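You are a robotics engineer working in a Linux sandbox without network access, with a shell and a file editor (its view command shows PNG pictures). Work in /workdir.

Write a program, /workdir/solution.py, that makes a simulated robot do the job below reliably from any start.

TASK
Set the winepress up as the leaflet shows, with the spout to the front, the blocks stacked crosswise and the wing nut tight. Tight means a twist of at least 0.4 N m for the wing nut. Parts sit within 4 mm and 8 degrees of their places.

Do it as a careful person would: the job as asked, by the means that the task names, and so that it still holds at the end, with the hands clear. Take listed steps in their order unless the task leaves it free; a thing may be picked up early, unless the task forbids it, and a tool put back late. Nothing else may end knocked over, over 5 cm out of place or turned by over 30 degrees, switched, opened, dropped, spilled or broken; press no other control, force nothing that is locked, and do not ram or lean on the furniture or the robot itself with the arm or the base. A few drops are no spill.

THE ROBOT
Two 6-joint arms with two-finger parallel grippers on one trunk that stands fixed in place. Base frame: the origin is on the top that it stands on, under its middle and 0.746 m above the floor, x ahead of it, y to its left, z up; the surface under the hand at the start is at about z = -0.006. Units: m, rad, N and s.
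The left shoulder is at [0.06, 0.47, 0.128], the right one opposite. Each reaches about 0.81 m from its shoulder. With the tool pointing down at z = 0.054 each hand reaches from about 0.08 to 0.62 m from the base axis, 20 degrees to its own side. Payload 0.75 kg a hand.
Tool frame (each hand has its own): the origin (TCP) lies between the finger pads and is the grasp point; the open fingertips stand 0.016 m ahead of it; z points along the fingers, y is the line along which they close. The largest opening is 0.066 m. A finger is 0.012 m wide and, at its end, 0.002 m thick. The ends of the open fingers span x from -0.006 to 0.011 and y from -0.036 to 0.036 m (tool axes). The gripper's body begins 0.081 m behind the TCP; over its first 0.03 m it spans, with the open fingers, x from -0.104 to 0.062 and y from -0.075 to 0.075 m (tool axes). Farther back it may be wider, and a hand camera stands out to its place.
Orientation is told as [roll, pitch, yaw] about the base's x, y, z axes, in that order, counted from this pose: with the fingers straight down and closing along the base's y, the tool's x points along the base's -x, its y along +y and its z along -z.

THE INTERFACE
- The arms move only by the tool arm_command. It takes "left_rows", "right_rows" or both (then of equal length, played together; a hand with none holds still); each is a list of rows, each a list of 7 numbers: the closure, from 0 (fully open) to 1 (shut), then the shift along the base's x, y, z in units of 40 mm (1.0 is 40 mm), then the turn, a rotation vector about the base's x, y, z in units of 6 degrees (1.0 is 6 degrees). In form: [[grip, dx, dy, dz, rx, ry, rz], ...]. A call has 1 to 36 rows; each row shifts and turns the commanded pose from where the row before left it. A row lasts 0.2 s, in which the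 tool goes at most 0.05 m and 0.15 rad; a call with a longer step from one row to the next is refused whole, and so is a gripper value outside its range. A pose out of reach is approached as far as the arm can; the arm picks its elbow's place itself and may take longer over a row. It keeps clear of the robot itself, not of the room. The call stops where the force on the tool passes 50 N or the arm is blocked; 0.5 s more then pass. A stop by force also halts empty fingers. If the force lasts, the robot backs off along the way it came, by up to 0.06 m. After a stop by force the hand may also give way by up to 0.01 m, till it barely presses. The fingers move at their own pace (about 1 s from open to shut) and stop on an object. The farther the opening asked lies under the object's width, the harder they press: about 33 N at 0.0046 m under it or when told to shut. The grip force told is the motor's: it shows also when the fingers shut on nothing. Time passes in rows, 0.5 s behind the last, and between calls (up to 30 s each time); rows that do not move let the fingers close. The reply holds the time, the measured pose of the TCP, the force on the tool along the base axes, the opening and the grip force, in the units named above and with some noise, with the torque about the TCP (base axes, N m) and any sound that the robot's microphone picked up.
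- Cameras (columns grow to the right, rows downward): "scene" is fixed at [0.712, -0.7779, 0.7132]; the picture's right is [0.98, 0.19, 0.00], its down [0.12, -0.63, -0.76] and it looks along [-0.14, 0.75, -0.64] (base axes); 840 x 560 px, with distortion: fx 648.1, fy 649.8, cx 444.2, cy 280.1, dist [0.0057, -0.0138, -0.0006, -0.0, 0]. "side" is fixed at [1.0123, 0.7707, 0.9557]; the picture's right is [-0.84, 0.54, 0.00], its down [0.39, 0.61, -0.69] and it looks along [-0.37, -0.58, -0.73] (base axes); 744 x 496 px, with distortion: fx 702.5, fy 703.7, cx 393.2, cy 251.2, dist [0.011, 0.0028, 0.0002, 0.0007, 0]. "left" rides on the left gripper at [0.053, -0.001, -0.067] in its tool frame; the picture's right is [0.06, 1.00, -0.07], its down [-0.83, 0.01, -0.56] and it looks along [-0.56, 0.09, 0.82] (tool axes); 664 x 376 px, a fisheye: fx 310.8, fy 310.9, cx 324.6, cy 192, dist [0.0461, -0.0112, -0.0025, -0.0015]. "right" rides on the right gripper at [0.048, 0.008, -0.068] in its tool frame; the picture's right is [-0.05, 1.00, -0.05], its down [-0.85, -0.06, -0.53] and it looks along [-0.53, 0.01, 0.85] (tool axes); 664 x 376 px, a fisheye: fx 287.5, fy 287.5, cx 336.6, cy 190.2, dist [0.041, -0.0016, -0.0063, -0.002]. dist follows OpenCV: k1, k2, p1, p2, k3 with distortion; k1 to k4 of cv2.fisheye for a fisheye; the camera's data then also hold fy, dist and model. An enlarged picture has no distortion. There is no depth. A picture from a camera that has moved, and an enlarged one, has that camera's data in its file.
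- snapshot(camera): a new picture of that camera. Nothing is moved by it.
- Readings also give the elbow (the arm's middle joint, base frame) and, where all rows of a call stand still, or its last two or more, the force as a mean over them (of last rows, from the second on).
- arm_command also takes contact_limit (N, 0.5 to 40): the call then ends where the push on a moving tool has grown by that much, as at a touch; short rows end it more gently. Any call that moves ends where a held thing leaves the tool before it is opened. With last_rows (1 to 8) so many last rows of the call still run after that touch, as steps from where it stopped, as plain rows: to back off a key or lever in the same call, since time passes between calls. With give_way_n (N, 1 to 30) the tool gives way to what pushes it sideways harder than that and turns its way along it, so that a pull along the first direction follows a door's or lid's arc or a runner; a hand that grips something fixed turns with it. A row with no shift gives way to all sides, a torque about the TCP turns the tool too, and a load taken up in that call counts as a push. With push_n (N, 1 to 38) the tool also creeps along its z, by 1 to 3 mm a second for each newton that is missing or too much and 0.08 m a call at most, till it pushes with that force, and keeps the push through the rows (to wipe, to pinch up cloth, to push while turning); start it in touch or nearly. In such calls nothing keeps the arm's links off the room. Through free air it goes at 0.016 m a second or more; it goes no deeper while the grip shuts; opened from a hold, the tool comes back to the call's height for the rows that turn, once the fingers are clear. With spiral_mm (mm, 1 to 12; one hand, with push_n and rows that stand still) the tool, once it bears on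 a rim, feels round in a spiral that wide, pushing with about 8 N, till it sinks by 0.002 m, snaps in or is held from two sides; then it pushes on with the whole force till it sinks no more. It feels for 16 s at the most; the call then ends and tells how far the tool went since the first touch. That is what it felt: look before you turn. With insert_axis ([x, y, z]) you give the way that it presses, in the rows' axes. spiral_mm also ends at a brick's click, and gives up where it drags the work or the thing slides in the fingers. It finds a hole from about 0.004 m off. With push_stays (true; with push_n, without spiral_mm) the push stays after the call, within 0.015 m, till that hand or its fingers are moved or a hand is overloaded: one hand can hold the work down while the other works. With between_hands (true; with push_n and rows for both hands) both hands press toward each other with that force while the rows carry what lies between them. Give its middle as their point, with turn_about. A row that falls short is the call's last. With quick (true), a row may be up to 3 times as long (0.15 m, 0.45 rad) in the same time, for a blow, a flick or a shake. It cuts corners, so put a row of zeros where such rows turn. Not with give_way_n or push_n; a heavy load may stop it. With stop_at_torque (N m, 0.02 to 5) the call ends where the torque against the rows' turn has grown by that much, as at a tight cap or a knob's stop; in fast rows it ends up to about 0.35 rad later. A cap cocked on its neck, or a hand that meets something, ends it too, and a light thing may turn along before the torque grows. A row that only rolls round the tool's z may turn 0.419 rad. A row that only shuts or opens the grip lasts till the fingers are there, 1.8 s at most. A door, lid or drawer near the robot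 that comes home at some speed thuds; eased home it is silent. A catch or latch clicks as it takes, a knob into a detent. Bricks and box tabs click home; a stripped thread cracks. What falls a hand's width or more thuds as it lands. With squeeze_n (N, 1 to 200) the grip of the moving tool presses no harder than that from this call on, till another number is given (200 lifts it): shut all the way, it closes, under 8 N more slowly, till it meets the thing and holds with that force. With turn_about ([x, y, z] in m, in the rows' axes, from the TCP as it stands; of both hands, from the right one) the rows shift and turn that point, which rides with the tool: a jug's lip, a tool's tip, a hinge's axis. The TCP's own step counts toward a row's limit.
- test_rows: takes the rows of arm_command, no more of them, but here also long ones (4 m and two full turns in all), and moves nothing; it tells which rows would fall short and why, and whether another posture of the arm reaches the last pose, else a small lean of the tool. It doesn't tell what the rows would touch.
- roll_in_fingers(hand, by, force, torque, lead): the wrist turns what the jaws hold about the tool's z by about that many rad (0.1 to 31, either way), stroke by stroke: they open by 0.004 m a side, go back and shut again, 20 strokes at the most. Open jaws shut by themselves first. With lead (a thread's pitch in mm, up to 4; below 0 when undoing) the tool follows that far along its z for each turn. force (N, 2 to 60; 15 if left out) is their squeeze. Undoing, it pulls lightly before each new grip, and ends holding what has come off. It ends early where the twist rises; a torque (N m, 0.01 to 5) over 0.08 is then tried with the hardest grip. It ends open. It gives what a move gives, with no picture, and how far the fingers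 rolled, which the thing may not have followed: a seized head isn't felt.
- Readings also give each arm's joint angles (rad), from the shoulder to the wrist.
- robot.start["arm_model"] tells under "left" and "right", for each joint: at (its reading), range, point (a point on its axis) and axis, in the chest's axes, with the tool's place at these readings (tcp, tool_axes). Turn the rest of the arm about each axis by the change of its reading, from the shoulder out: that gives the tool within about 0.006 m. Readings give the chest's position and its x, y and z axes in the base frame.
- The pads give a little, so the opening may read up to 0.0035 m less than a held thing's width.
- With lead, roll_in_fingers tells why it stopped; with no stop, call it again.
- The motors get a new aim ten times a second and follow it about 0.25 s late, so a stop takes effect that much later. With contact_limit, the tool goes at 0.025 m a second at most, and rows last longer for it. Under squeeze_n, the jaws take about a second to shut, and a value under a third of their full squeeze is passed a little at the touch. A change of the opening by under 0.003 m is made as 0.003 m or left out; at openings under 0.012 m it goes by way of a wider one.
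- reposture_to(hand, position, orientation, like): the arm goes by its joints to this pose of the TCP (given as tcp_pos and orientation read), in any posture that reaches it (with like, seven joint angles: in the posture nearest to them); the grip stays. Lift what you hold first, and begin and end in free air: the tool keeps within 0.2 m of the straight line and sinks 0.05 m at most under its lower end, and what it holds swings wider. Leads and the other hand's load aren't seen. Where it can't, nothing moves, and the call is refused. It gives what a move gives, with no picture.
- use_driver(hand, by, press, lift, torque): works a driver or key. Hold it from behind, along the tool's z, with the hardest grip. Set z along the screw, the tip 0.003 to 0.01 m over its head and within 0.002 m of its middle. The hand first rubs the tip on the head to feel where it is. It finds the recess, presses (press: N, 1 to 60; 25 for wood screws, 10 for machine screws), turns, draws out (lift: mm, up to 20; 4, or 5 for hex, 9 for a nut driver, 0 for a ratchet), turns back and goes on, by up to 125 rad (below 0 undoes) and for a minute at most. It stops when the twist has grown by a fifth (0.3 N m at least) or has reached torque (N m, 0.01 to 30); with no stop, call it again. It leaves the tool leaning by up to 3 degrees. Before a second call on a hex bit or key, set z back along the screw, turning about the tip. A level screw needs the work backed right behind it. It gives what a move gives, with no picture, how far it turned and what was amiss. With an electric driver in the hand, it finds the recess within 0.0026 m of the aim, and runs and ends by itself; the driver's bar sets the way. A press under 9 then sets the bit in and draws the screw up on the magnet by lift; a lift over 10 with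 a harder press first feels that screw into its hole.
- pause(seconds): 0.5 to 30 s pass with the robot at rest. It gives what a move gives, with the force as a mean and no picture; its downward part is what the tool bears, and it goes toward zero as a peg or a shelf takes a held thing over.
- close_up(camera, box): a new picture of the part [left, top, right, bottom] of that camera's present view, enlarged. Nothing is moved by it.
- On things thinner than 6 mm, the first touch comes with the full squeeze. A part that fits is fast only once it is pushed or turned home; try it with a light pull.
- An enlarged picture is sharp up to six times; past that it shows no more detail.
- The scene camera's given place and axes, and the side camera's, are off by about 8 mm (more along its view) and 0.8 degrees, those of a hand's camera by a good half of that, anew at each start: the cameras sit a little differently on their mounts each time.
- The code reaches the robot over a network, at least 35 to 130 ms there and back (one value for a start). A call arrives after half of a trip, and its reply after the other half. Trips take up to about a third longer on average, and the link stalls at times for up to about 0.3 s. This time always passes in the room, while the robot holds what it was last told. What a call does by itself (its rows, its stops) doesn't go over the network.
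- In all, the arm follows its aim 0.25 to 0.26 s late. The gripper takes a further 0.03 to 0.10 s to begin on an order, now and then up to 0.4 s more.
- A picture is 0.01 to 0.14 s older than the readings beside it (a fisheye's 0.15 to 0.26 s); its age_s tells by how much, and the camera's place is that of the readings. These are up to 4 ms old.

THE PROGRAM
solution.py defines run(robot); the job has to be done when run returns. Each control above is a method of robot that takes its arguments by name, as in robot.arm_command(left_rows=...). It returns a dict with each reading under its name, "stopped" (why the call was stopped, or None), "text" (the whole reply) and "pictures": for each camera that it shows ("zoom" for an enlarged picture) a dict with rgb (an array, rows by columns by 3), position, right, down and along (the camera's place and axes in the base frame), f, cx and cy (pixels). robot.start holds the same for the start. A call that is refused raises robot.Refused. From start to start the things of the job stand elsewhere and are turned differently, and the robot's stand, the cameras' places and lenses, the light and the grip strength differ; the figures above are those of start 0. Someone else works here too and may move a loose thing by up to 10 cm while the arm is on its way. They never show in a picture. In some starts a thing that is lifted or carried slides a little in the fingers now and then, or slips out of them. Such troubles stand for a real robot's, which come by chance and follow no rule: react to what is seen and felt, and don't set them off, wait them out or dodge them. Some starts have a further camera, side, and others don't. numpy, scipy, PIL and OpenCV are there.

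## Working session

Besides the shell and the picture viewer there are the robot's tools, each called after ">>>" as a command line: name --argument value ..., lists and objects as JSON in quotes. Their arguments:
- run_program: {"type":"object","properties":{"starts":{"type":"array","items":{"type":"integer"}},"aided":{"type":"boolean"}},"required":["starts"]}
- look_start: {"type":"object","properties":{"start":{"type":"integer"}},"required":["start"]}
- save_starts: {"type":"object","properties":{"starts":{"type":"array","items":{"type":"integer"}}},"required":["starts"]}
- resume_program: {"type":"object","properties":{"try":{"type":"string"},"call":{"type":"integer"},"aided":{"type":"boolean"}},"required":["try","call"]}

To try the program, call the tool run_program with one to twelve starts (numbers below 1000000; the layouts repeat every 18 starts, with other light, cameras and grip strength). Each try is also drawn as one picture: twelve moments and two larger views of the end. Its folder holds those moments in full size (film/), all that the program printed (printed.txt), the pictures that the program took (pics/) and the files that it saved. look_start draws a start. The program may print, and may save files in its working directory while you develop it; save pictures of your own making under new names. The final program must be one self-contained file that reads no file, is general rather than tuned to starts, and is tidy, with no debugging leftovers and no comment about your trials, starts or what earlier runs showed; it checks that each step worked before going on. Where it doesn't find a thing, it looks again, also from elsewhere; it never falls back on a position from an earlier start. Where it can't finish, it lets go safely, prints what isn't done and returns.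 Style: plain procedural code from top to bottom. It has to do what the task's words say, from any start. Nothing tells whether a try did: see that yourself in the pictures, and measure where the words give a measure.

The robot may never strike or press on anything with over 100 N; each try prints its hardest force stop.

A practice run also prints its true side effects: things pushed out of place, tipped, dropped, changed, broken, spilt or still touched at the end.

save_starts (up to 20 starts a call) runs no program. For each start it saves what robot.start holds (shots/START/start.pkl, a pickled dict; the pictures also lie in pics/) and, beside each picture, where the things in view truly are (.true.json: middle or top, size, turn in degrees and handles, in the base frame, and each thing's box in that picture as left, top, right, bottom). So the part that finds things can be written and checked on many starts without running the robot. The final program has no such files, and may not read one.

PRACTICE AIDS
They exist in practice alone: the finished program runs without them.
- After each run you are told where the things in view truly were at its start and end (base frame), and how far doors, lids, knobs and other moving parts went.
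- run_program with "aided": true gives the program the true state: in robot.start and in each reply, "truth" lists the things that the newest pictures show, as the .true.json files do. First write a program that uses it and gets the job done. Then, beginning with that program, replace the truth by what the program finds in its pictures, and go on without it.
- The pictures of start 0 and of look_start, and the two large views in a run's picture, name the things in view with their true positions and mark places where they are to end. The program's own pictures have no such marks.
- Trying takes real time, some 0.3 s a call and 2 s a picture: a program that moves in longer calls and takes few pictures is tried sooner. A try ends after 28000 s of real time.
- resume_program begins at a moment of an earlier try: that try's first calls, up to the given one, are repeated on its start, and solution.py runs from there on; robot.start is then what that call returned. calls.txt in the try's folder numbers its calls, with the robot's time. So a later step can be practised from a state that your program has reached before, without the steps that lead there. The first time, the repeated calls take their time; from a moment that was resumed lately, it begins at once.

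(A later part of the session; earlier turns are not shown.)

```bash
cd /workdir && cat dev/vis0.py && cat dev/kin.py && cat dev/geo.py
```

```text
import numpy as np, cv2, pickle, glob
from scipy.spatial.transform import Rotation as Rot
def rv(v): return cv2.Rodrigues(np.asarray(v,float))[0]
def lg(R): return Rot.from_matrix(R).as_rotvec()
def frame(p=(0,0,0),R=None):
    T=np.eye(4); T[:3,3]=p
    if R is not None: T[:3,:3]=R
    return T
def Rz(a): return rv([0,0,a])
def inv(T): return np.linalg.inv(T)
def app(T,P): return P@T[:3,:3].T+T[:3,3]
def unit(v): return v/np.maximum(np.linalg.norm(v,axis=-1,keepdims=True),1e-12)
COUNTS={'rec':None,'i':0}
def count(L):
    n=max(1,int(round(L/2.0)))
    if COUNTS['rec'] is not None:
        if COUNTS['i']<len(COUNTS['rec']): n=COUNTS['rec'][COUNTS['i']]
        else: COUNTS['rec'].append(n)
        COUNTS['i']+=1
    return n
def edge(a,b,n1,n2):
    a,b=np.array(a,float),np.array(b,float); n=count(np.linalg.norm(b-a))
    P=a+(np.arange(n)[:,None]+.5)/n*(b-a)
    return np.stack(np.broadcast_arrays(P,unit(b-a),np.array(n1,float),np.array(n2,float)),1)
def prism(poly,lo,hi):
    p=np.array(poly,float); q=np.roll(p,-1,0); d=unit(q-p); n=np.c_[d[:,1],-d[:,0],0*d[:,0]]; m=p.mean(0); E=[];F=[]
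    for i in range(len(p)):
        a,b,c,e=[*p[i],lo],[*q[i],lo],[*q[i],hi],[*p[i],hi]
        E+=[edge(a,b,n[i],[0,0,-1]),edge(e,c,n[i],[0,0,1]),edge(a,e,n[i-1],n[i])]
        F+=[[a,b,c],[a,c,e],[[*m,hi],e,c],[[*m,lo],b,a]]
    return np.concatenate(E),np.array(F)
def box(x0,x1,y0,y1,z0,z1): return prism([(x0,y0),(x1,y0),(x1,y1),(x0,y1)],z0,z1)
def lathe(prof,gap=0.):
    p=np.array(prof,float); q=np.roll(p,-1,0); d=unit(q-p); n=np.c_[d[:,1],-d[:,0]]; E=[];F=[]
    def sweep(v,f):
        a=-np.pi/2+gap+f*(2*np.pi-2*gap); return np.c_[v[0]*np.cos(a),v[0]*np.sin(a),v[1]+0*a]
    for i in range(len(p)):
        if p[i,0]>0:
            k=max(16,count(2*np.pi*p[i,0])); f=(np.arange(k)+.5)/k
            E.append(np.stack([sweep(p[i],f),np.cross([0,0,1.],sweep((1,0),f)),sweep(n[i-1],f),sweep(n[i],f)],1))
        if p[i,0]+q[i,0]>0:
            f=np.arange(48)/48
            if abs(n[i,0])>.3:
                k=count(np.linalg.norm(q[i]-p[i]))
                for j in range(k): E.append(np.stack([sweep(p[i]+(j+.5)/k*(q[i]-p[i]),f+1/96),sweep(d[i],f+1/96),sweep(n[i],f),sweep(n[i],f+1/48)],1))
            f=np.arange(25)/24; a,b=sweep(p[i],f),sweep(q[i],f)
            if p[i,0]>0: F.append(np.stack([a[:-1],a[1:],b[1:]],1))
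            if q[i,0]>0: F.append(np.stack([a[:-1],b[1:],b[:-1]],1))
    return np.concatenate(E),np.concatenate(F)
def turned(piece,R): return piece[0]@R.T,piece[1]@R.T
def fin(poly,w,deg): return turned(prism(poly,-w/2,w/2),Rz(np.radians(deg))@rv([np.pi/2,0,0]))
def shape(*pieces):
    E=np.concatenate([p[0] for p in pieces]); F=np.concatenate([p[1] for p in pieces])
    return dict(P=E[:,0]/1e3,t=E[:,1],n1=E[:,2],n2=E[:,3],sharp=(E[:,2]*E[:,3]).sum(1)<.8,F=F/1e3)
def project(c,Q):
    if c.get('model')=='fisheye':
        rr=np.hypot(Q[...,0],Q[...,1]); th=np.arctan2(rr,Q[...,2]); k=c['dist']; t2=th*th
        s=th*(1+t2*(k[0]+t2*(k[1]+t2*(k[2]+t2*k[3]))))/np.maximum(rr,1e-9); xy=Q[...,:2]*s[...,None]
    else:
        xy=Q[...,:2]/np.maximum(Q[...,2:],1e-3)
        if 'dist' in c:
            k=c['dist']; r2=np.minimum((xy**2).sum(-1,keepdims=True),2); x,y=xy[...,:1],xy[...,1:]
            xy=xy*(1+r2*(k[0]+r2*(k[1]+r2*k[4])))+np.concatenate([2*k[2]*x*y+k[3]*(r2+2*x*x),k[2]*(r2+2*y*y)+2*k[3]*x*y],-1)
    return xy*[c['f'],c.get('fy',c['f'])]+[c['cx'],c['cy']]
def hidden(Q,F,tol=.0012):
    N=np.cross(F[:,1]-F[:,0],F[:,2]-F[:,0]); d=(N*F[:,0]).sum(1); k=d<0; F,N,d=F[k],N[k],d[k]
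    Q=Q*(1-tol/np.linalg.norm(Q,axis=1,keepdims=True))
    m=Q@N.T<d
    for i in range(3): m&=Q@np.cross(F[:,i],F[:,(i+1)%3]).T<0
    return m.any(1)
def visible(sh,T,s,c,others=None):
    eye=inv(T)[:3,3]; v=eye-sh['P']*s; a=(v*sh['n1']).sum(1)>0; b=(v*sh['n2']).sum(1)>0
    i=np.flatnonzero(((a!=b)|(sh['sharp']&a))&~sh.get('skip',np.False_)); Q=app(T,sh['P'][i]*s); u=project(c,Q); H,W=c['rgb'].shape[:2]
    k=(Q[:,2]>.01)&(u>2).all(1)&(u<[W-3,H-3]).all(1); i,Q=i[k],Q[k]
    F=app(T,sh['F']*s)
    if others is not None: F=np.concatenate([F,others])
    i=i[~hidden(Q,F)]
    return i,(a!=b)[i]
def feat(c,sig=.8):
    if ('lab',sig) not in c:
        c['lab',sig]=cv2.GaussianBlur(cv2.cvtColor(c['rgb'].astype(np.float32)/255,cv2.COLOR_RGB2Lab)*np.float32([1,1.5,1.5]),(0,0),sig)
    return c['lab',sig]
def normals(c,Q,t):
    u=project(c,Q); d=unit(project(c,Q+1e-4*t)-u); return u,np.c_[-d[:,1],d[:,0]]
def search(c,u,n,W,step=1.):
    k=np.arange(-W-2,W+3)*step; im=feat(c,.8*step); t=np.c_[n[:,1],-n[:,0]]; pr=0
    for o in (-1.5,0,1.5):
        m=(u[:,None]+k[None,:,None]*n[:,None]+o*step*t[:,None]).astype(np.float32)
        pr=pr+cv2.remap(im,m,None,cv2.INTER_CUBIC,borderMode=cv2.BORDER_REPLICATE)/3
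    g=np.linalg.norm(pr[:,2:]-pr[:,:-2],axis=2)/2
    a,b,d=g[:,:-2],g[:,1:-1],g[:,2:]; pk=(b>a)&(b>=d)
    off=k[2:-2]+step*np.where(pk,.5*(a-d)/np.minimum(a-2*b+d,-1e-6),0)
    return off,np.where(pk,b*b/(b*b+4.)*np.minimum(b/4+.5,2.5)**.5,0)
def choose(off,st,pred,sig):
    w=st*np.exp(-.5*((off-pred[:,None])/sig)**2); j=w.argmax(1); i=np.arange(len(j))
    return off[i,j],w[i,j]
def load(name):
    d=pickle.load(open(name[:-4]+'.pkl','rb')); c=d['cam']; c['rgb']=cv2.imread(name)[...,::-1].copy()
    U,_,V=np.linalg.svd(np.array([c['right'],c['down'],c['along']]).T); c['T']=frame(c['position'],U@V); c['d']=d; c['file']=name
    return c
def draw(c,sets):
    im=c['rgb'][...,::-1].copy()
    for u in sets:
        for p in u: cv2.circle(im,(int(p[0]*16),int(p[1]*16)),12,(0,255,0),-1,cv2.LINE_AA,4)
    return im
from scipy.spatial import cKDTree
def owned(u,n,r):
    m=u+r[:,None]*n; j=cKDTree(u).query(m,min(6,len(u)))[1]; d=m[:,None]-u[j]
    return ~((np.abs((n[j]*n[:,None]).sum(2))>.9)&(np.abs((n[j]*d).sum(2))<np.abs(r)[:,None]-.3)&(np.abs((n[j]*(u[:,None]-u[j])).sum(2))>1.2)&(np.linalg.norm(d,axis=2)<14)).any(1)
import sys; sys.path.insert(0,'dev')
from vis0 import *
import geo, json, base
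np.set_printoptions(precision=2,suppress=True,linewidth=220)
SHP=dict(stand=geo.stand(R=58.3,z0=28.5,z1=37,rs=5.8,zt=210,rt=3.3,w=16.6,az=19.2,b=82.6,bz=4.5,c=95.5,cz=5.8,d=88.4,dz=19.5,ez=34.6),pan=geo.pan(Ri=75.4,Rb=74.4,Rf=71.8,zf=3,rt=11.8),basket=geo.basket(H=74.6,zp=56.3,rh=13.1,L=75.3,w=6.2,z0=54,z1=72.7),moon=geo.moon(x0=.8,h=9.8,b0=16.7,b1=31.3,bl=33),block=geo.block(H=19.6),plate=geo.plate(z0=5,Rc=38,z1=7.1,rb=14.1,rh=7.1),nut=geo.nut(H=22.2,rh=6.3,w=9.2,az=4.1,b=42.5,cz=16.4,f=30.4))
def scene(start):
    O=[]
    for t in json.load(open(f'shots/{start}/pics/000_scene.true.json'))['things']:
        for k,(name,mid,_) in geo.NAMES.items():
            if t['name']==name and t['tilt']==0:
                R=Rz(np.radians(t['yaw'])); T=frame(t['centre']-R@np.array(mid)*s/1e3,R); T[2,3]=.005; O.append([SHP[k],T,T.copy()])
    return O
s=.929; O=scene(0)
def dark(c):
    g=cv2.GaussianBlur(c['rgb'],(0,0),1).max(2); m=cv2.morphologyEx((g<75).astype(np.uint8),cv2.MORPH_OPEN,np.ones((5,5))); n,l=cv2.connectedComponents(m)
    return cv2.dilate(np.isin(l,[k for k in np.unique(l[-2]) if k]).astype(np.uint8),np.ones((9,9)))
def samples(c,Tc,pad=0):
    out=[]; cc=dict(c,cx=c['cx']+pad,cy=c['cy']+pad,rgb=np.zeros((376+2*pad,664+2*pad,1)))
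    for j,(sh,T,_) in enumerate(O):
        i,sil=visible(sh,inv(Tc)@T,s,cc); k=max(1,len(i)//200); i,sil=i[::k],sil[::k]
        out.append(np.c_[app(T,sh['P'][i]*s),sh['t'][i]@T[:3,:3].T,np.where(sil,1,.4),j+0*i])
    return np.concatenate(out)
def refine(c,Tc,A,sched):
    for W,step,sig in sched:
        Ti=inv(Tc); Q=app(Ti,A[:,:3]); u,n=normals(c,Q,A[:,3:6]@Tc[:3,:3]); r,w0=choose(*search(c,u,n,W,step),np.zeros(len(u)),sig)
        ok=cv2.remap(1-c['dark'],u[None].astype(np.float32),None,0)[0]; w=w0*A[:,6]*ok/sig**2*(owned(u,n,r) if sig<2 else 1)
        G=np.stack([((project(c,Q+1e-5*e)-u)*n).sum(1)/1e-5 for e in np.eye(3)],1)@Ti[:3,:3]
        J=-np.c_[G,np.cross(A[:,:3]-Tc[:3,3],G)]; H=J.T@(J*w[:,None])
        x=np.linalg.solve(H+np.diag([1e5]*3+[1e3]*3),J.T@(w*r)); Tc=frame(Tc[:3,3]+x[:3],rv(x[3:])@Tc[:3,:3])
    return Tc,(w0*A[:,6]*ok).sum(),(A[:,6]*ok).sum(),(G,J,w,r-J@x,H)
V=[]
for fn in sorted(glob.glob('runs/007*/s*_kin.png')):
    c=load(fn); c['dark']=dark(c); A=samples(c,c['T'],30)
    if len(A)<150: continue
    B=A[::max(1,len(A)//300)]; im=feat(c,1.5); gx,gy=cv2.Sobel(im,-1,1,0)/8,cv2.Sobel(im,-1,0,1)/8; a,b,e=(gx*gx-gy*gy).sum(2),2*(gx*gy).sum(2),(gx*gx+gy*gy).sum(2)
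    Om=np.dstack([a,b])/(e+2)[...,None]*(1-c['dark'])[...,None]; Q=app(inv(c['T']),B[:,:3]); u,n=normals(c,Q,B[:,3:6]@c['T'][:3,:3])
    g=np.arange(-.14,.141,.008); D=np.stack(np.meshgrid(g,g,np.arange(-.08,.081,.02)),-1).reshape(-1,3)
    Ju=np.stack([(project(c,Q+1e-5*np.cross(e,Q))-u)/1e-5 for e in np.eye(3)]).reshape(3,-1)
    v=cv2.remap(Om,(u+(D@Ju).reshape(len(D),-1,2)).astype(np.float32),None,0); sc=(v*np.c_[n[:,0]**2-n[:,1]**2,2*n[:,0]*n[:,1]]).sum((1,2))
    best=None
    for k in np.argsort(-sc)[:12:2]:
        q=refine(c,c['T']@frame(R=rv(-D[k])),B,[(6,2,6),(6,2,4),(8,1,3),(8,1,3),(5,1,2),(4,1,1.2)])
        if best is None or q[1]>best[1]: best=q
    A=samples(c,best[0])
    if len(A)<150: continue
    q=refine(c,best[0],A,[(8,1,3),(5,1,2),(5,1,2),(4,1,1.2),(4,1,1.2),(4,1,1)]); V.append([c,q[0]])
for it in range(4):
    N=6*len(O)+6*len(V); H=np.zeros((N,N)); g=np.zeros(N); out=[]
    for k,v in enumerate(V):
        A=samples(*v); v[1],a,b,(G,Jc,w,r,Hc)=refine(*v,A,[(4,1,1.5),(4,1,1.2),(4,1,1)]); J=np.zeros((len(A),N)); J[:,6*len(O)+6*k:][:,:6]=Jc
        for j,o in enumerate(O): m=A[:,7]==j; J[m,6*j:6*j+6]=np.c_[G[m],np.cross(A[m,:3]-o[1][:3,3],G[m])]
        if a/max(b,1)>.55: H+=J.T@(J*w[:,None]); g+=J.T@(w*r)
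        out.append((v[0]['file'],v[0]['d']['name'],v[0]['d']['r'],v[0]['T'],v[1],a/max(b,1),b,Hc))
    for j,o in enumerate(O):
        pw=10/np.array([3e-4,3e-4,1e-4,1e-3,1e-3,6e-3])**2; H[6*j:6*j+6,6*j:6*j+6]+=np.diag(pw); g[6*j:6*j+6]+=pw*np.r_[o[2][:3,3]-o[1][:3,3],lg(o[2][:3,:3]@o[1][:3,:3].T)]
    x=np.linalg.solve(H+np.eye(N),g).reshape(-1,6)
    for o,d in zip(O+V,x): o[1]=frame(o[1][:3,3]+d[:3],rv(d[3:])@o[1][:3,:3])
pickle.dump(out,open('tmp/kin.pkl','wb'))
import sys; sys.path.insert(0,'dev')
from vis0 import *
import json,os
def stand(R=58,z0=28,z1=37,rs=5.9,zt=210,rt=3.4,w=17.5,a=50,az=22,b=86,bz=3,c=96,cz=5,d=90,dz=18,e=56,ez=35):
    leg=[(a,az),(b,bz),(c,bz),(c,cz),(d,dz),(e,ez)]
    return shape(lathe([(0,z0),(R,z0),(R,z1),(rs,z1),(rs,zt),(rt,214.5),(0,214.5)]),*[fin(leg,w,g) for g in (90,210,330)])
def pan(R=78,Ri=75,Rb=74.5,Rf=72,H=22,zf=2.5,rt=11.2,zt=24,rc=9.5,rh=7,sw=11.5,si=9.5,sh=15,L=104):
    sh=shape(lathe([(Rf,zf),(Rf,0),(Rb,0),(R,H),(Ri,H)],np.arcsin(si/76)),lathe([(rh,0),(Rf+1,0),(Rf+1,zf),(rt,zf),(rt,zt),(rc,28),(rh,28)]),box(-sw,-si,-L,-76,0,sh),box(si,sw,-L,-76,0,sh),box(-si,si,-L,-74,0,zf))
    return sh
def basket(R=53.5,Ri=50,H=75,zp=57,rt=13.5,rh=12.3,L=76,w=8,z0=50,z1=70):
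    return shape(lathe([(rh,0),(R,0),(R,H),(Ri,H),(Ri,zp),(rh,zp)]),box(53,L,-w,w,z0,z1),box(-L,-53,-w,w,z0,z1))
def moon(R=48,x0=1,rn=8,h=10,b0=14,b1=30,bl=35,H=30):
    a=np.arccos(x0/R);b=np.arccos(x0/rn)
    poly=[(R*np.cos(t),R*np.sin(t)) for t in np.linspace(-a,a,25)]+[(rn*np.cos(t),rn*np.sin(t)) for t in np.linspace(b,-b,7)]
    return shape(prism(poly,0,h),box(b0,b1,-bl,bl,h,H))
def block(L=44,w=10,H=20): return shape(box(-L,L,-w,w,0,H))
def plate(R=40,z0=6,Rc=37.5,z1=8,rb=14,H=23,rh=7): return shape(lathe([(rh,0),(R,0),(R,z0),(Rc,z1),(rb,z1),(rb,H),(rh,H)]))
def nut(R=15,H=22,rh=6,w=10,az=3,b=43,bz=12,c=45,cz=15,dz=30,e=42,ez=34,f=31,gz=21):
    wing=[(14,az),(b,bz),(c,cz),(c,dz),(e,ez),(f,ez),(14,gz)]
    return shape(lathe([(rh,0),(R,0),(R,H),(rh,H)]),fin(wing,w,0),fin(wing,w,180))
NAMES=dict(stand=('winepress stand',[0,18,107.25],['stand','tip','front']),pan=('juice pan',[0,-13,14],['pan']),basket=('pulp basket',[0,0,37.5],['basket']),moon=('half moon board',[24.5,0,15],['moon','board']),block=('press block',[0,0,10],['block']),plate=('pressure plate',[0,0,11.5],['plate']),nut=('wing nut',[0,0,17],['nut']))
def coarse(c,sh,T,s,rng):
    i,sil=visible(sh,T,s,dict(c,cx=c['cx']+200,cy=c['cy']+200,rgb=np.zeros((1100,1300,1)))); i=i[::max(1,len(i)//300)]
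    u,n=normals(c,app(T,sh['P'][i]*s),sh['t'][i]@T[:3,:3].T); im=feat(c,2.)
    gx,gy=cv2.Sobel(im,-1,1,0)/8,cv2.Sobel(im,-1,0,1)/8; a,b,e=(gx*gx-gy*gy).sum(2),2*(gx*gy).sum(2),(gx*gx+gy*gy).sum(2)
    O=np.dstack([a,b])/(e+.5)[...,None]; g=np.arange(-rng,rng+1,3.); D=np.stack(np.meshgrid(g,g),-1).reshape(-1,2); best=(-1,)
    for z in np.arange(.92,1.09,.01):
        v=cv2.remap(O,((u-u.mean(0))*z+u.mean(0)+D[:,None]).astype(np.float32),None,cv2.INTER_NEAREST)
        sc=(v*np.c_[n[:,0]**2-n[:,1]**2,2*n[:,0]*n[:,1]]).sum(2).mean(1)
        if sc.max()>best[0]: best=(sc.max(),D[sc.argmax()],z)
    ray=lambda p: unit(np.array([(p[0]-c['cx'])/c['f'],(p[1]-c['cy'])/c['f'],1]))
    T=T.copy(); T[:3,3]+=app(T,sh['P'][i].mean(0)*s)*(1/best[2]-1)
    return frame(R=rv(np.cross(ray(u.mean(0)),ray(u.mean(0)+best[1]))))@T
def main(kind,fixed,skip=()):
    import inspect
    f=globals()[kind]; par={k:float(v.default) for k,v in inspect.signature(f).parameters.items()}; p0=dict(par); free=[k for k in par if k not in fixed]
    s=.929; name,mid,tags=NAMES[kind]; COUNTS['rec']=[]
    def build(p): COUNTS['i']=0; return f(**p)
    sh=build(par); V=[]
    truth=json.load(open('shots/0/pics/000_scene.true.json'))['things']
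    for fn in sorted(sum([glob.glob(f'runs/006*/s*_{t}.png')+glob.glob(f'runs/007*/s*_{t}.png') for t in tags],[])):
        if any(k in fn for k in skip): continue
        c=load(fn); best=None
        for t in truth:
            if t['name']!=name: continue
            R=Rz(np.radians(t['yaw'])); R=rv([-np.radians(t['tilt']),0,0])@R
            T=inv(c['T'])@frame(t['centre']-R@np.array(mid)*s/1e3,R); d=np.linalg.norm(project(c,app(inv(c['T']),np.array(t['centre'])))-np.array(c['rgb'].shape[1::-1])/2)
            if best is None or d<best[0]: best=(d,T)
        T=coarse(c,sh,best[1],s,160); V.append([c,T,T.copy()])
    for it,(W,step,sig,dop) in enumerate([(8,2,6,0),(8,2,4,0),(10,1,4,0),(10,1,4,1),(10,1,4,1),(10,1,3,1),(8,1,3,1),(8,1,3,1),(8,1,2,1),(8,1,2,1),(6,1,1.5,1),(6,1,1.5,1)]):
        sh=build(par); dP=[(build({**par,k:par[k]+.01})['P']-sh['P'])/.01 for k in free]
        N=len(free)+6*len(V); H=np.zeros((N,N)); g=np.zeros(N); st=[]
        for j,(c,T,T0) in enumerate(V):
            i,sil=visible(sh,T,s,c)
            if len(i)<5: continue
            Q=app(T,sh['P'][i]*s); u,n=normals(c,Q,sh['t'][i]@T[:3,:3].T)
            r,w=choose(*search(c,u,n,W,step),np.zeros(len(i)),sig); w=w*np.where(sil,1,.4)/sig**2*(owned(u,n,r) if it else 1)
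            G=np.stack([((project(c,Q+1e-5*e)-u)*n).sum(1)/1e-5 for e in np.eye(3)],1)
            J=np.zeros((len(i),N)); o=len(free)+6*j; J[:,o:o+3]=G; J[:,o+3:o+6]=np.cross(Q-T[:3,3],G)
            if dop:
                for k,d in enumerate(dP): J[:,k]=((d[i]*s)@T[:3,:3].T*G).sum(1)
            H+=J.T@(J*w[:,None]); g+=J.T@(w*r); st.append(round(float((np.abs(r)<1.2).mean()),2))
            pw=np.r_[[1/.005**2]*3,[1/(.01 if c['d']['name'] in('scene','side') else .03)**2]*3]
            H[o:o+6,o:o+6]+=np.diag(pw); g[o:o+6]+=pw*np.r_[T0[:3,3]-T[:3,3],lg(T0[:3,:3]@T[:3,:3].T)]
        for k,nm in enumerate(free): H[k,k]+=.3; g[k]+=.1*(p0[nm]-par[nm])
        x=np.linalg.solve(H+1e-9*np.eye(N),g)
        for k,nm in enumerate(free): par[nm]+=x[k]
        for j,v in enumerate(V):
            o=len(free)+6*j; v[1]=frame(v[1][:3,3]+x[o:o+3],rv(x[o+3:o+6])@v[1][:3,:3])
    print(kind,', '.join(f'{k}={v:.1f}' for k,v in par.items()),st)
    sh=build(par); ims=[]
    for c,T,_ in V:
        i,_=visible(sh,T,s,c); u=project(c,app(T,sh['P'][i]*s)); im=draw(c,[u])
        lo=np.maximum(u.min(0)-20,0).astype(int); hi=(u.max(0)+20).astype(int); im=im[lo[1]:hi[1],lo[0]:hi[0]]; k=480/max(im.shape[:2]); im=cv2.resize(im,None,fx=k,fy=k,interpolation=cv2.INTER_AREA)
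        o=np.zeros((482,482,3),np.uint8); o[:im.shape[0],:im.shape[1]]=im; cv2.putText(o,c['file'][-22:],(0,12),0,.4,(255,255,0)); ims.append(o)
    return ims,V,par
if __name__=='__main__':
    ims=[]
    for a in sys.argv[1:]:
        k,*fx=a.split(','); ims+=main(k,fx)[0][-4:]
    while len(ims)%4: ims.append(ims[0]*0)
    cv2.imwrite('tmp/a.png',np.vstack([np.hstack(ims[i:i+4]) for i in range(0,len(ims),4)]))
```

View /workdir/start0/pics/000_scene.png

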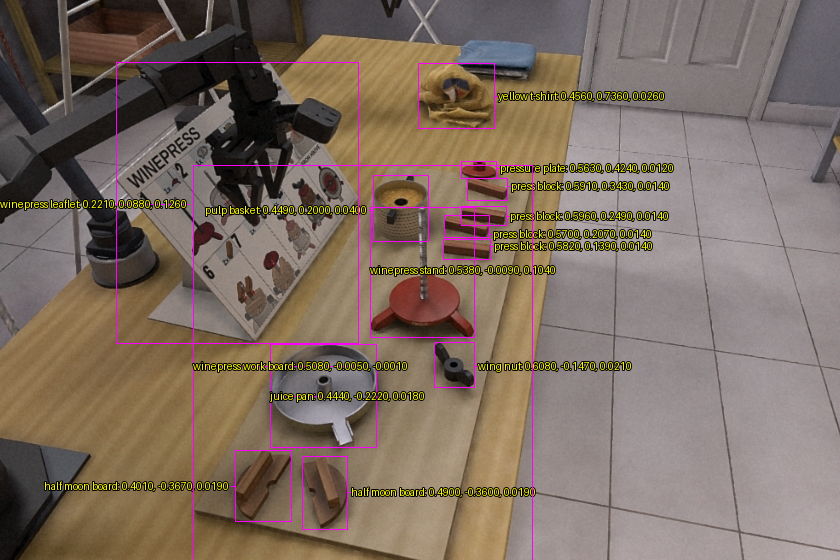

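```bash
cd /workdir && ls runs/006_start36 | grep png | tr '\n' ' '; echo; ls runs/007_start18 | grep png | tr '\n' ' '; cat shots/0/pics/000_scene.true.json | head -c 2500; cat dev/e3.py
```

```text
film.png s001_scene_stand.png s002_side_stand.png s003_scene_pan.png s004_side_pan.png s005_scene_basket.png s006_side_basket.png s007_scene_board.png s008_side_board.png s009_scene_board.png s010_side_board.png s011_scene_block.png s012_side_block.png s013_scene_plate.png s014_side_plate.png s015_scene_nut.png s016_side_nut.png s017_scene_tip.png s018_scene_front.png s019_right_moon.png s020_right_moon.png s021_right_moon.png s022_right_moon.png s023_right_pan.png s024_right_pan.png s025_right_nut.png s026_right_nut.png s027_right_stand.png s028_right_front.png s029_left_leaf.png s030_left_leaf.png s031_left_leaf.png s032_left_leaf.png s033_left_leaf.png s034_left_leaf.png s035_left_leaf.png s036_left_leaf.png s037_left_leaf.png s038_left_basket.png s039_left_basket.png s040_left_plate.png s041_left_plate.png s042_left_block.png s043_scene_leaf.png s044_scene_leaf.png s045_scene_leaf.png s046_scene_leaf.png s047_scene_leaf.png s048_scene_leaf.png s049_scene_leaf.png s050_scene_leaf.png s051_scene_leaf.png s052_scene_leaf.png s053_side_leaf.png s054_side_leaf.png s055_side_leaf.png s056_side_leaf.png s057_side_leaf.png s058_side_leaf.png s059_side_leaf.png s060_side_leaf.png s061_side_leaf.png s062_side_leaf.png 
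film.png s001_scene_full.png s002_side_full.png s003_scene_stand.png s004_side_stand.png s005_scene_pan.png s006_side_pan.png s007_scene_basket.png s008_side_basket.png s009_scene_board.png s010_side_board.png s011_scene_block.png s012_side_block.png s013_scene_plate.png s014_side_plate.png s015_scene_nut.png s016_side_nut.png s017_side_grip.png s018_side_grip.png s019_side_grip.png s020_side_grip.png s021_side_grip.png s022_side_grip.png s023_side_grip.png s024_side_grip.png s025_side_grip.png s026_side_grip.png s027_right_fing.png s028_right_fing.png s029_right_fing.png s030_right_fing.png s031_right_fing.png s032_right_fing.png s033_right_fing.png s034_right_fing.png s035_right_moon.png s036_right_kin.png s037_right_pan.png s038_right_kin.png s039_right_pan.png s040_right_kin.png s041_right_pan.png s042_right_kin.png s043_right_nut.png s044_right_kin.png s045_right_stand.png s046_right_kin.png s047_right_stand.png s048_right_kin.png s049_right_kin.png s050_right_kin.png s051_right_kin.png s052_right_kin.png s053_right_kin.png s054_right_kin.png s055_right_kin.png s056_right_kin.png s057_right_kin.png s058_right_kin.png s059_right_kin.png s060_right_kin.png s061_right_kin.png s062_right_kin.png s063_right_kin.png s064_right_kin.png s065_right_kin.png s066_right_kin.png s067_right_kin.png s068_right_kin.png s069_left_kin.png s070_left_kin.png s071_left_kin.png s072_left_kin.png s073_left_kin.png s074_left_kin.png s075_left_kin.png s076_left_kin.png s077_left_kin.png s078_left_kin.png s079_left_kin.png s080_left_kin.png s081_left_kin.png s082_left_kin.png s083_left_kin.png s084_left_kin.png s085_left_kin.png s086_left_kin.png s087_left_kin.png s088_left_kin.png s089_left_kin.png s090_left_basket.png s091_left_kin.png s092_left_basket.png s093_left_kin.png s094_left_plate.png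 s095_left_kin.png s096_left_plate.png s097_left_kin.png s098_left_block.png s099_left_kin.png {"time_s": 0.0, "things": [{"name": "winepress stand", "centre": [0.538, -0.009, 0.104], "size": [0.166, 0.146, 0.199], "yaw": 5.0, "tilt": 0, "foot_top_z": [0.005, 0.204], "box": [370, 207, 474, 337]}, {"name": "juice pan", "centre": [0.444, -0.222, 0.018], "size": [0.145, 0.169, 0.026], "yaw": 35.0, "tilt": 0, "foot_top_z": [0.005, 0.031], "box": [270, 344, 376, 447]}, {"name": "pulp basket", "centre": [0.449, 0.2, 0.04], "size": [0.141, 0.099, 0.069], "yaw": -92.0, "tilt": 0, "foot_top_z": [0.005, 0.075], "box": [373, 175, 428, 241]}, {"name": "half moon board", "centre": [0.401, -0.367, 0.019], "size": [0.044, 0.089, 0.028], "yaw": 171.0, "tilt": 0, "foot_top_z": [0.005, 0.033], "box": [235, 450, 291, 521]}, {"name": "half moon board", "centre": [0.49, -0.36, 0.019], "size": [0.044, 0.089, 0.028], "yaw": 34.0, "tilt": 0, "foot_top_z": [0.005, 0.033], "box": [302, 456, 347, 529]}, {"name": "press block", "centre": [0.582, 0.139, 0.014], "size": [0.082, 0.019, 0.019], "yaw": 179.0, "tilt": 0, "foot_top_z": [0.005, 0.024], "box": [443, 239, 490, 259]}, {"name": "press block", "centre": [0.57, 0.207, 0.014], "size": [0.082, 0.019, 0.019], "yaw": -11.0, "tilt": 0, "foot_top_z": [0.005, 0.024], "box": [444, 215, 489, 237]}, {"name": "press block", "centre": [0.596, 0.249, 0.014], "size": [0.082, 0.019, 0.019], "yaw": -4.0, "tilt": 0, "foot_top_z": [0.005, 0.024], "box": [461, 206, 506, 225]}, {"name": "press block", "centre": [0.591, 0.343, 0.014], "size": [0.082, 0.019, 0.019], "yaw": 160.0, "tilt": 0, "foot_top_z": [0.005, 0.024], "box": [467, 178, 507, 200]}, {"name": "pressure plate", "centre": [0.563, 0.424, 0.012], "size": [0.074, 0.074, 0.021], "yaw": 142.0, "tilt": 13, "foot_top_z":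 [-0.009, 0.034], "box": [461, 161, 496, 178]}, {"name": "wing nut", "centre": [0.608, -0.147, 0.021], "size": [0.084, 0.028, 0.032], "yaw": -43.0, "tilt": 0, "foot_top_z": [0.005, 0.037], "box": [434, 342, 474, 387]}, {"name": "yellow t-shirt", "centre": [0.456, 0.736, 0.026], "corners": [[0.555, 0.682, -0.002], [0.412, 0.855, 0.002], [0.358, 0.784, -0.005], [0.523, 0.634, -0.003]], "top_z": 0.105, "own_corners": [[0.535, 0.738, -0.005], [0.462, 0.732, -0.005], [0.41, 0.836, -0.005], [0.508, 0.657, -0.005]], "lies_open": 0.21, "neck": [0.373, 0.761, -0.001], "box": [418, 63, 494, 128]}, {"name": "winepress leaflet", "centre": [0.221, 0.088, 0.126], "size": [0.42, 0.193, 0.265], "yaw": 84.0, "tilt": 0, "foot_top_z": [-0.006, 0.259], "box": [116, 62, 358, 343]}, {"name": "wdef run(robot):
    init(robot); S['cams']=robot.start['pictures']; S['truth']=T=robot.start['truth']
    C=lambda n,i=0: np.array([t for t in T if t['name']==n][i]['centre'])
    h='right'; rng=np.random.default_rng(0); L=[]
    goj(h,[.3,-.45,.24],tool(0,0))
    shot('scene',None,'full'); shot('side',None,'full')
    for n,i,rad in (('winepress stand',0,.14),('juice pan',0,.12),('pulp basket',0,.1),('half moon board',0,.09),('press block',0,.09),('pressure plate',0,.08),('wing nut',0,.08)):
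        for c in ('scene','side'): zoom_fixed(c,C(n,i),rad,n.split()[-1])
    p=np.array([.5,-.3,.17]); v=p-S['cams']['side']['position']; v/=np.linalg.norm(v)
    z=np.array([1,0,-.6]); z-=v*(z@v); z/=np.linalg.norm(z); R=np.c_[v,np.cross(z,v),z]
    for a in (0,90,180):
        for g in ((0,1) if a!=90 else (1,)):
            if goj(h,p,R@Rz(np.radians(a)),g): go(h,still=3); zoom_fixed('side',p-z*.09,.15,'grip'); zoom_fixed('side',p-z*.03,.08,'grip')
    goj(h,[.4,-.35,.2],tool(0,0),0)
    for g in (0,.35,.7,1):
        go(h,g=g); go(h,still=2); shot(h,[140,100,520,370],'fing'); shot(h,[180,120,420,230],'fing')
    go(h,g=0)
    view(h,C('half moon board'),-30,20,False,.2,'moon',90)
    view(h,C('juice pan'),0,20,False,.25,'pan',130)
    view(h,C('juice pan'),100,35,False,.25,'pan',130)
    view(h,C('juice pan'),120,0,False,.25,'pan',130)
    view(h,C('wing nut'),70,30,False,.2,'nut',90)
    view(h,C('winepress stand')+[0,0,-.07],80,35,False,.28,'stand',140)
    view(h,C('winepress stand')+[0,0,-.07],50,25,False,.28,'stand',140)
    view(h,C('winepress stand')+[0,0,-.07],110,45,False,.28,'stand',140)
    for h,sg in (('right',-1),('left',1)):
        goj(h,[.42,sg*.35,.2],tool(0,0))
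        last=0
        for i in range(22):
            p=np.array([rng.uniform(.44,.6),sg*rng.uniform(.17,.38),rng.uniform(.17,.25)])
            az=np.degrees(np.arctan2(p[1]-sg*.47,p[0]-.06))+rng.uniform(-45,45); roll=-160+320*i/21
            if goj(h,p,tool(az,rng.uniform(0,20+abs(roll)*.22))@Rz(np.radians(roll))):
                shot(h,None,'kin'); L.append((h,S[h],{k:v for k,v in S['r'].items() if k.startswith(h)}))
        goj(h,[.42,sg*.35,.2],tool(0,0))
        if h=='left':
            view(h,C('pulp basket'),-70,25,False,.24,'basket',130)
            view(h,C('pulp basket'),-110,10,False,.24,'basket',130)
            view(h,C('pressure plate'),-40,35,False,.19,'plate',85)
            view(h,C('pressure plate'),40,35,False,.19,'plate',85)
            view(h,C('press block',3),-20,25,False,.2,'block',85)
        goj(h,[.5,sg*.3,.2],tool(-sg*30,40)); q0=ik(h,*S[h])
        if h=='right':
            for j in range(6):
                for d in (.004,.008,.012,.016,.02,.024,.025,.026,.027,.028,.024,.02,.016,.012,.008,.004,.003,.002,.001,0):
                    q=q0.copy(); q[j]+=d*(2 if j>2 else 1); go(h,*fk(h,q)); L.append((h,S[h],{k:v for k,v in S['r'].items() if k.startswith(h)}))
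        goj(h,[.3,sg*.5,.24],tool(0,0))
    pickle.dump(L,open('L.pkl','wb')); print('done')
```

```bash
cd /workdir && python3 mont.py tmp/a.png 3 0.75 runs/006_start36/s029* runs/006_start36/s03[0-7]*leaf.png 2>&1 | tail -1; python3 mont.py tmp/a.png 3 0.7 runs/006_start36/s029*.png runs/006_start36/s03[0-7]*leaf.png; python3 mont.py tmp/b.png 3 0.7 runs/007_start18/s01[789]*.png runs/007_start18/s02[0-2]*.png
```

```text
PIL.UnidentifiedImageError: cannot identify image file 'runs/006_start36/s029_left_leaf.pkl'
```

View /workdir/tmp/a.png

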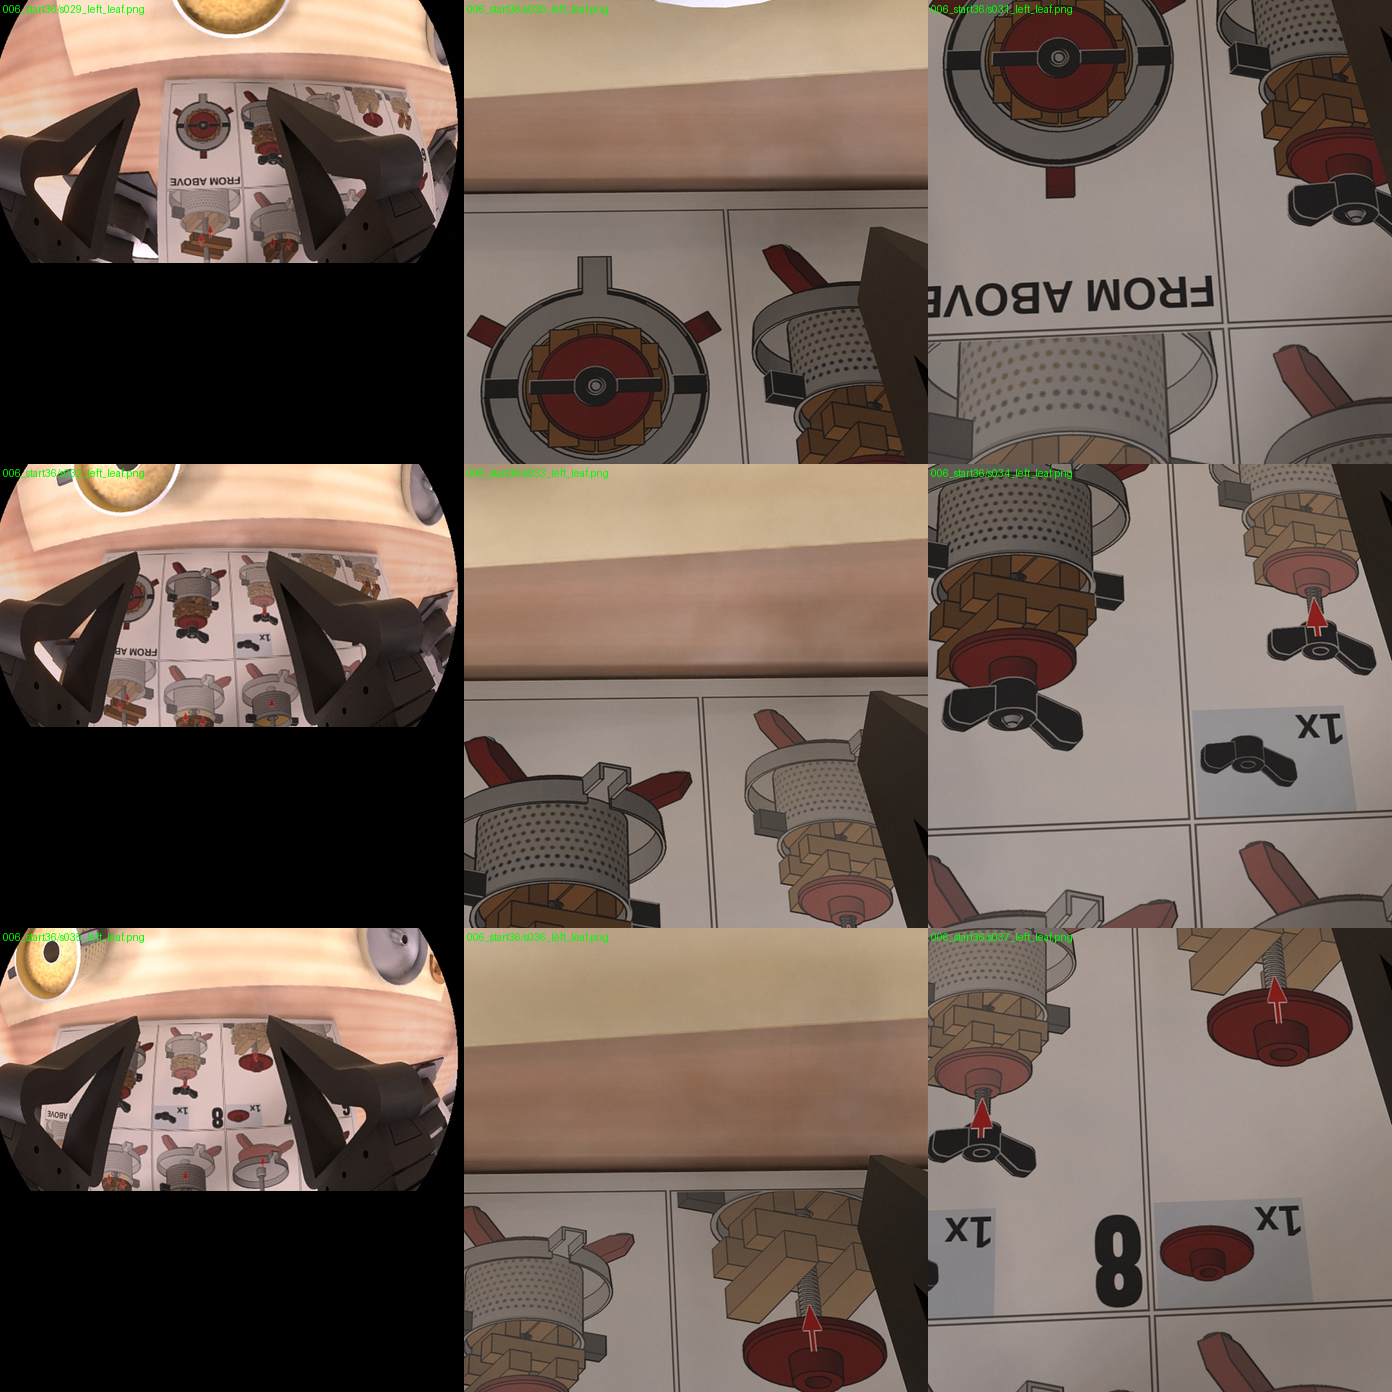

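View /workdir/tmp/b.png

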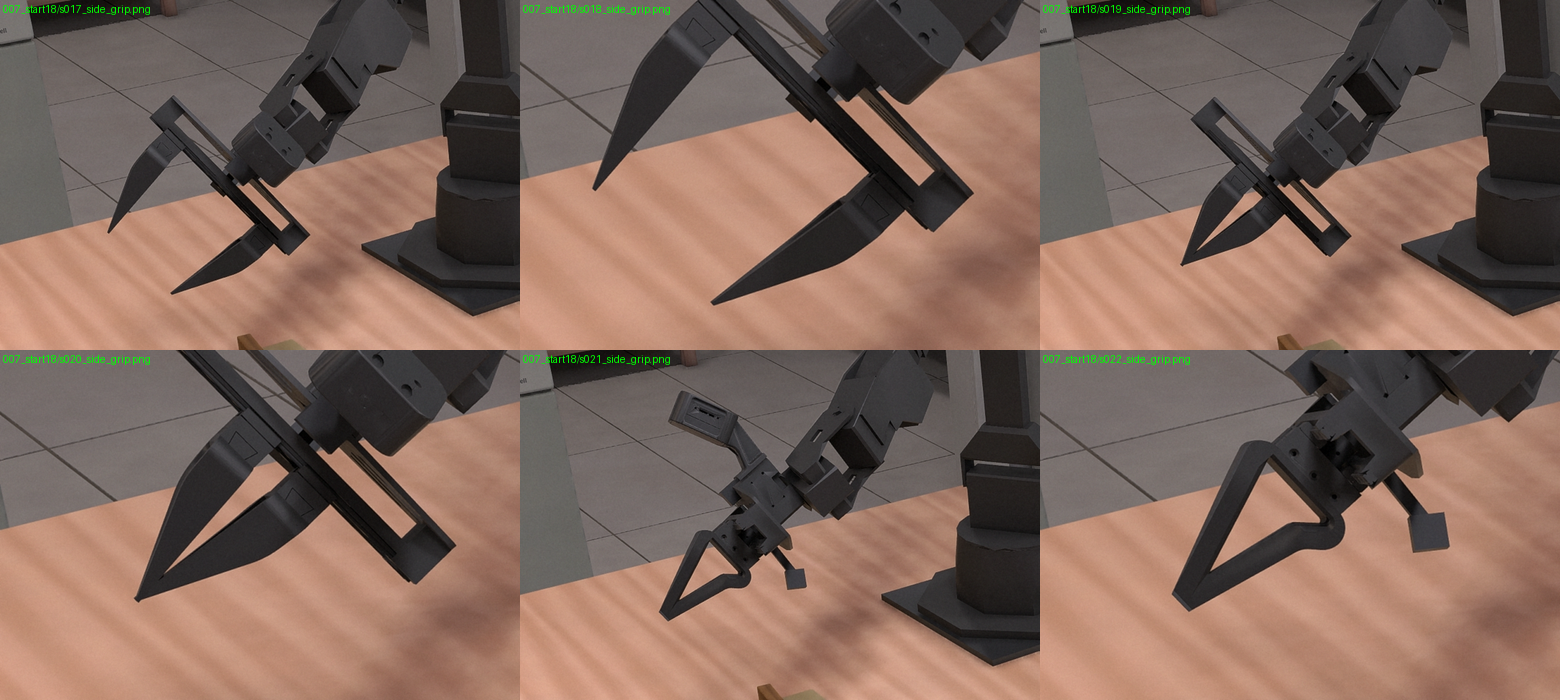

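```bash
cd /workdir && cat > tmp/l.py <<'E'
import sys; sys.path.insert(0,'dev')
from base import *
np.set_printoptions(precision=2,suppress=True,linewidth=220)
L=pickle.load(open('runs/007_start18/L.pkl','rb'))
R=[l for l in L if l[0]=='right'][-120:]
for j in range(6):
    u=np.array([ik('right',*l[1])[j] for l in R[20*j:20*j+20]]); q=np.array([joints(l[2],'right')[j] for l in R[20*j:20*j+20]]); t=np.array([tau(l[2],'right')[j] for l in R[20*j:20*j+20]])
    q2=np.array([ik('right',*pose(l[2],'right'))[j] for l in R[20*j:20*j+20]])
    print(j,'u',np.round((u-u[-1])*1e3).astype(int)); print('  q',np.round((q-u[-1])*1e3,1)); print('  t',t)
print(R[0][2])
E
python3 tmp/l.py; tail -5 runs/007_start18/calls.txt; ls runs/007_start18 | grep -v '^s0'
```

```text
0 u [ 4  8 12 16 20 24 25 26 27 28 24 20 16 12  8  4  3  2  1  0]
  q [-7.3 -4.3 -0.3  4.7  4.7  9.7  9.7 13.7 13.7 14.7 14.7  7.7  6.7  2.7 -2.3 -9.3 -9.3 -9.3 -9.3 -9.3]
  t [ 0.57  0.27  0.54  0.78 -0.06  0.33  0.52  0.59  0.24  0.16 -0.2  -0.32  0.   -0.27 -0.27 -0.38  0.11  0.02  0.27  0.2 ]
1 u [ 4  8 12 16 20 24 25 26 27 28 24 20 16 12  8  4  3  2  1  0]
  q [21.6 21.6 21.6 21.6 21.6 21.6 21.6 21.6 21.6 21.6 21.6 21.6 21.6 21.6 21.6 21.6 21.6 21.6 21.6 21.6]
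  t [-1.86 -1.27 -0.85 -0.04  0.41  0.75  0.98  0.8   1.04  1.25  0.84 -0.02 -0.11 -0.41 -1.14 -1.82 -2.14 -1.89 -1.9  -1.91]
2 u [ 4  8 12 16 20 24 25 26 27 28 24 20 16 12  8  4  3  2  1  0]
  q [-3. -1.  0.  6. 13. 14. 16. 20. 20. 20. 20. 20. 20. 18.  9.  7.  7.  4.  4.  4.]
  t [ 0.7   1.49  0.05  1.43  1.72  0.73  1.5   1.73  1.67  1.42  1.46 -1.37 -1.15 -1.87 -1.95 -2.19 -1.9  -2.04 -2.18 -2.13]
3 u [ 8 16 24 32 40 48 50 52 54 56 48 40 32 24 16  8  6  4  2  0]
  q [47.5 55.5 57.5 57.5 69.5 71.5 82.5 82.5 85.5 85.5 71.5 75.5 62.5 61.5 50.5 47.5 47.5 35.5 33.5 33.5]
  t [ 0.07  0.1   0.14 -0.04  0.06  0.1   0.12  0.09  0.11 -0.04  0.07 -0.1  -0.1  -0.13 -0.07 -0.09  0.03 -0.08 -0.07 -0.04]
4 u [ 8 16 24 32 40 48 50 52 54 56 48 40 32 24 16  8  6  4  2  0]
  q [22.1 34.1 36.1 50.1 50.1 59.1 59.1 69.1 69.1 69.1 73.1 66.1 59.1 57.1 43.1 34.1 34.1 26.1 24.1 24.1]
  t [ 0.35  0.36 -0.07  0.35 -0.15  0.2   0.2   0.39  0.38  0.37  0.38 -0.43 -0.02 -0.29 -0.26 -0.42 -0.45 -0.41 -0.43 -0.42]
5 u [ 8 16 24 32 40 48 50 52 54 56 48 40 32 24 16  8  6  4  2  0]
  q [-24.1 -19.1 -17.1 -10.1  -1.1   7.9   7.9  12.9  12.9  12.9  12.9  12.9   5.9  -3.1 -17.1 -26.1 -26.1 -26.1 -26.1 -26.1]
  t [ 0.14  0.12  0.14  0.03 -0.01  0.03  0.01 -0.01 -0.    0.01 -0.05 -0.06 -0.1  -0.1   0.01 -0.09 -0.09 -0.08 -0.12 -0.09]
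{'right_tcp_pos': [0.5002, -0.2994, 0.191], 'right_orientation': [0.021, -0.674, 0.525], 'right_ft_force': [10.6, 1.7, 0.3], 'right_torque': [-0.08, 0.04, -0.03], 'right_finger_gap': 0.0659, 'right_grasp_force': 0.1, 'right_joint angles': [0.304, 0.007, 0.0, 1.836, 0.26, 0.658, -0.384], 'right_elbow': [0.1191, -0.4519, 0.428], "right joints allow a turn about the tool's z of": [3.316, -2.618]}
304 469.0 s arm_command
305 469.1 s close_up
306 469.2 s snapshot
307 473.0 s arm_command
308 477.7 s arm_command
L.pkl
calls.txt
film
film.png
pics
printed.txt
solution.py
```

```bash
cd /workdir && python3 mont.py tmp/a.png 4 0.6 runs/007_start18/s02[789]*.png runs/007_start18/s03[0-4]*.png; python3 - <<'E'
import cv2,numpy as np
a=cv2.imread('/workdir/tmp/a.png'); cv2.imwrite('/workdir/tmp/a.png',(255*(a/255)**.55).astype(np.uint8))
E
```

```text
(no output)
```

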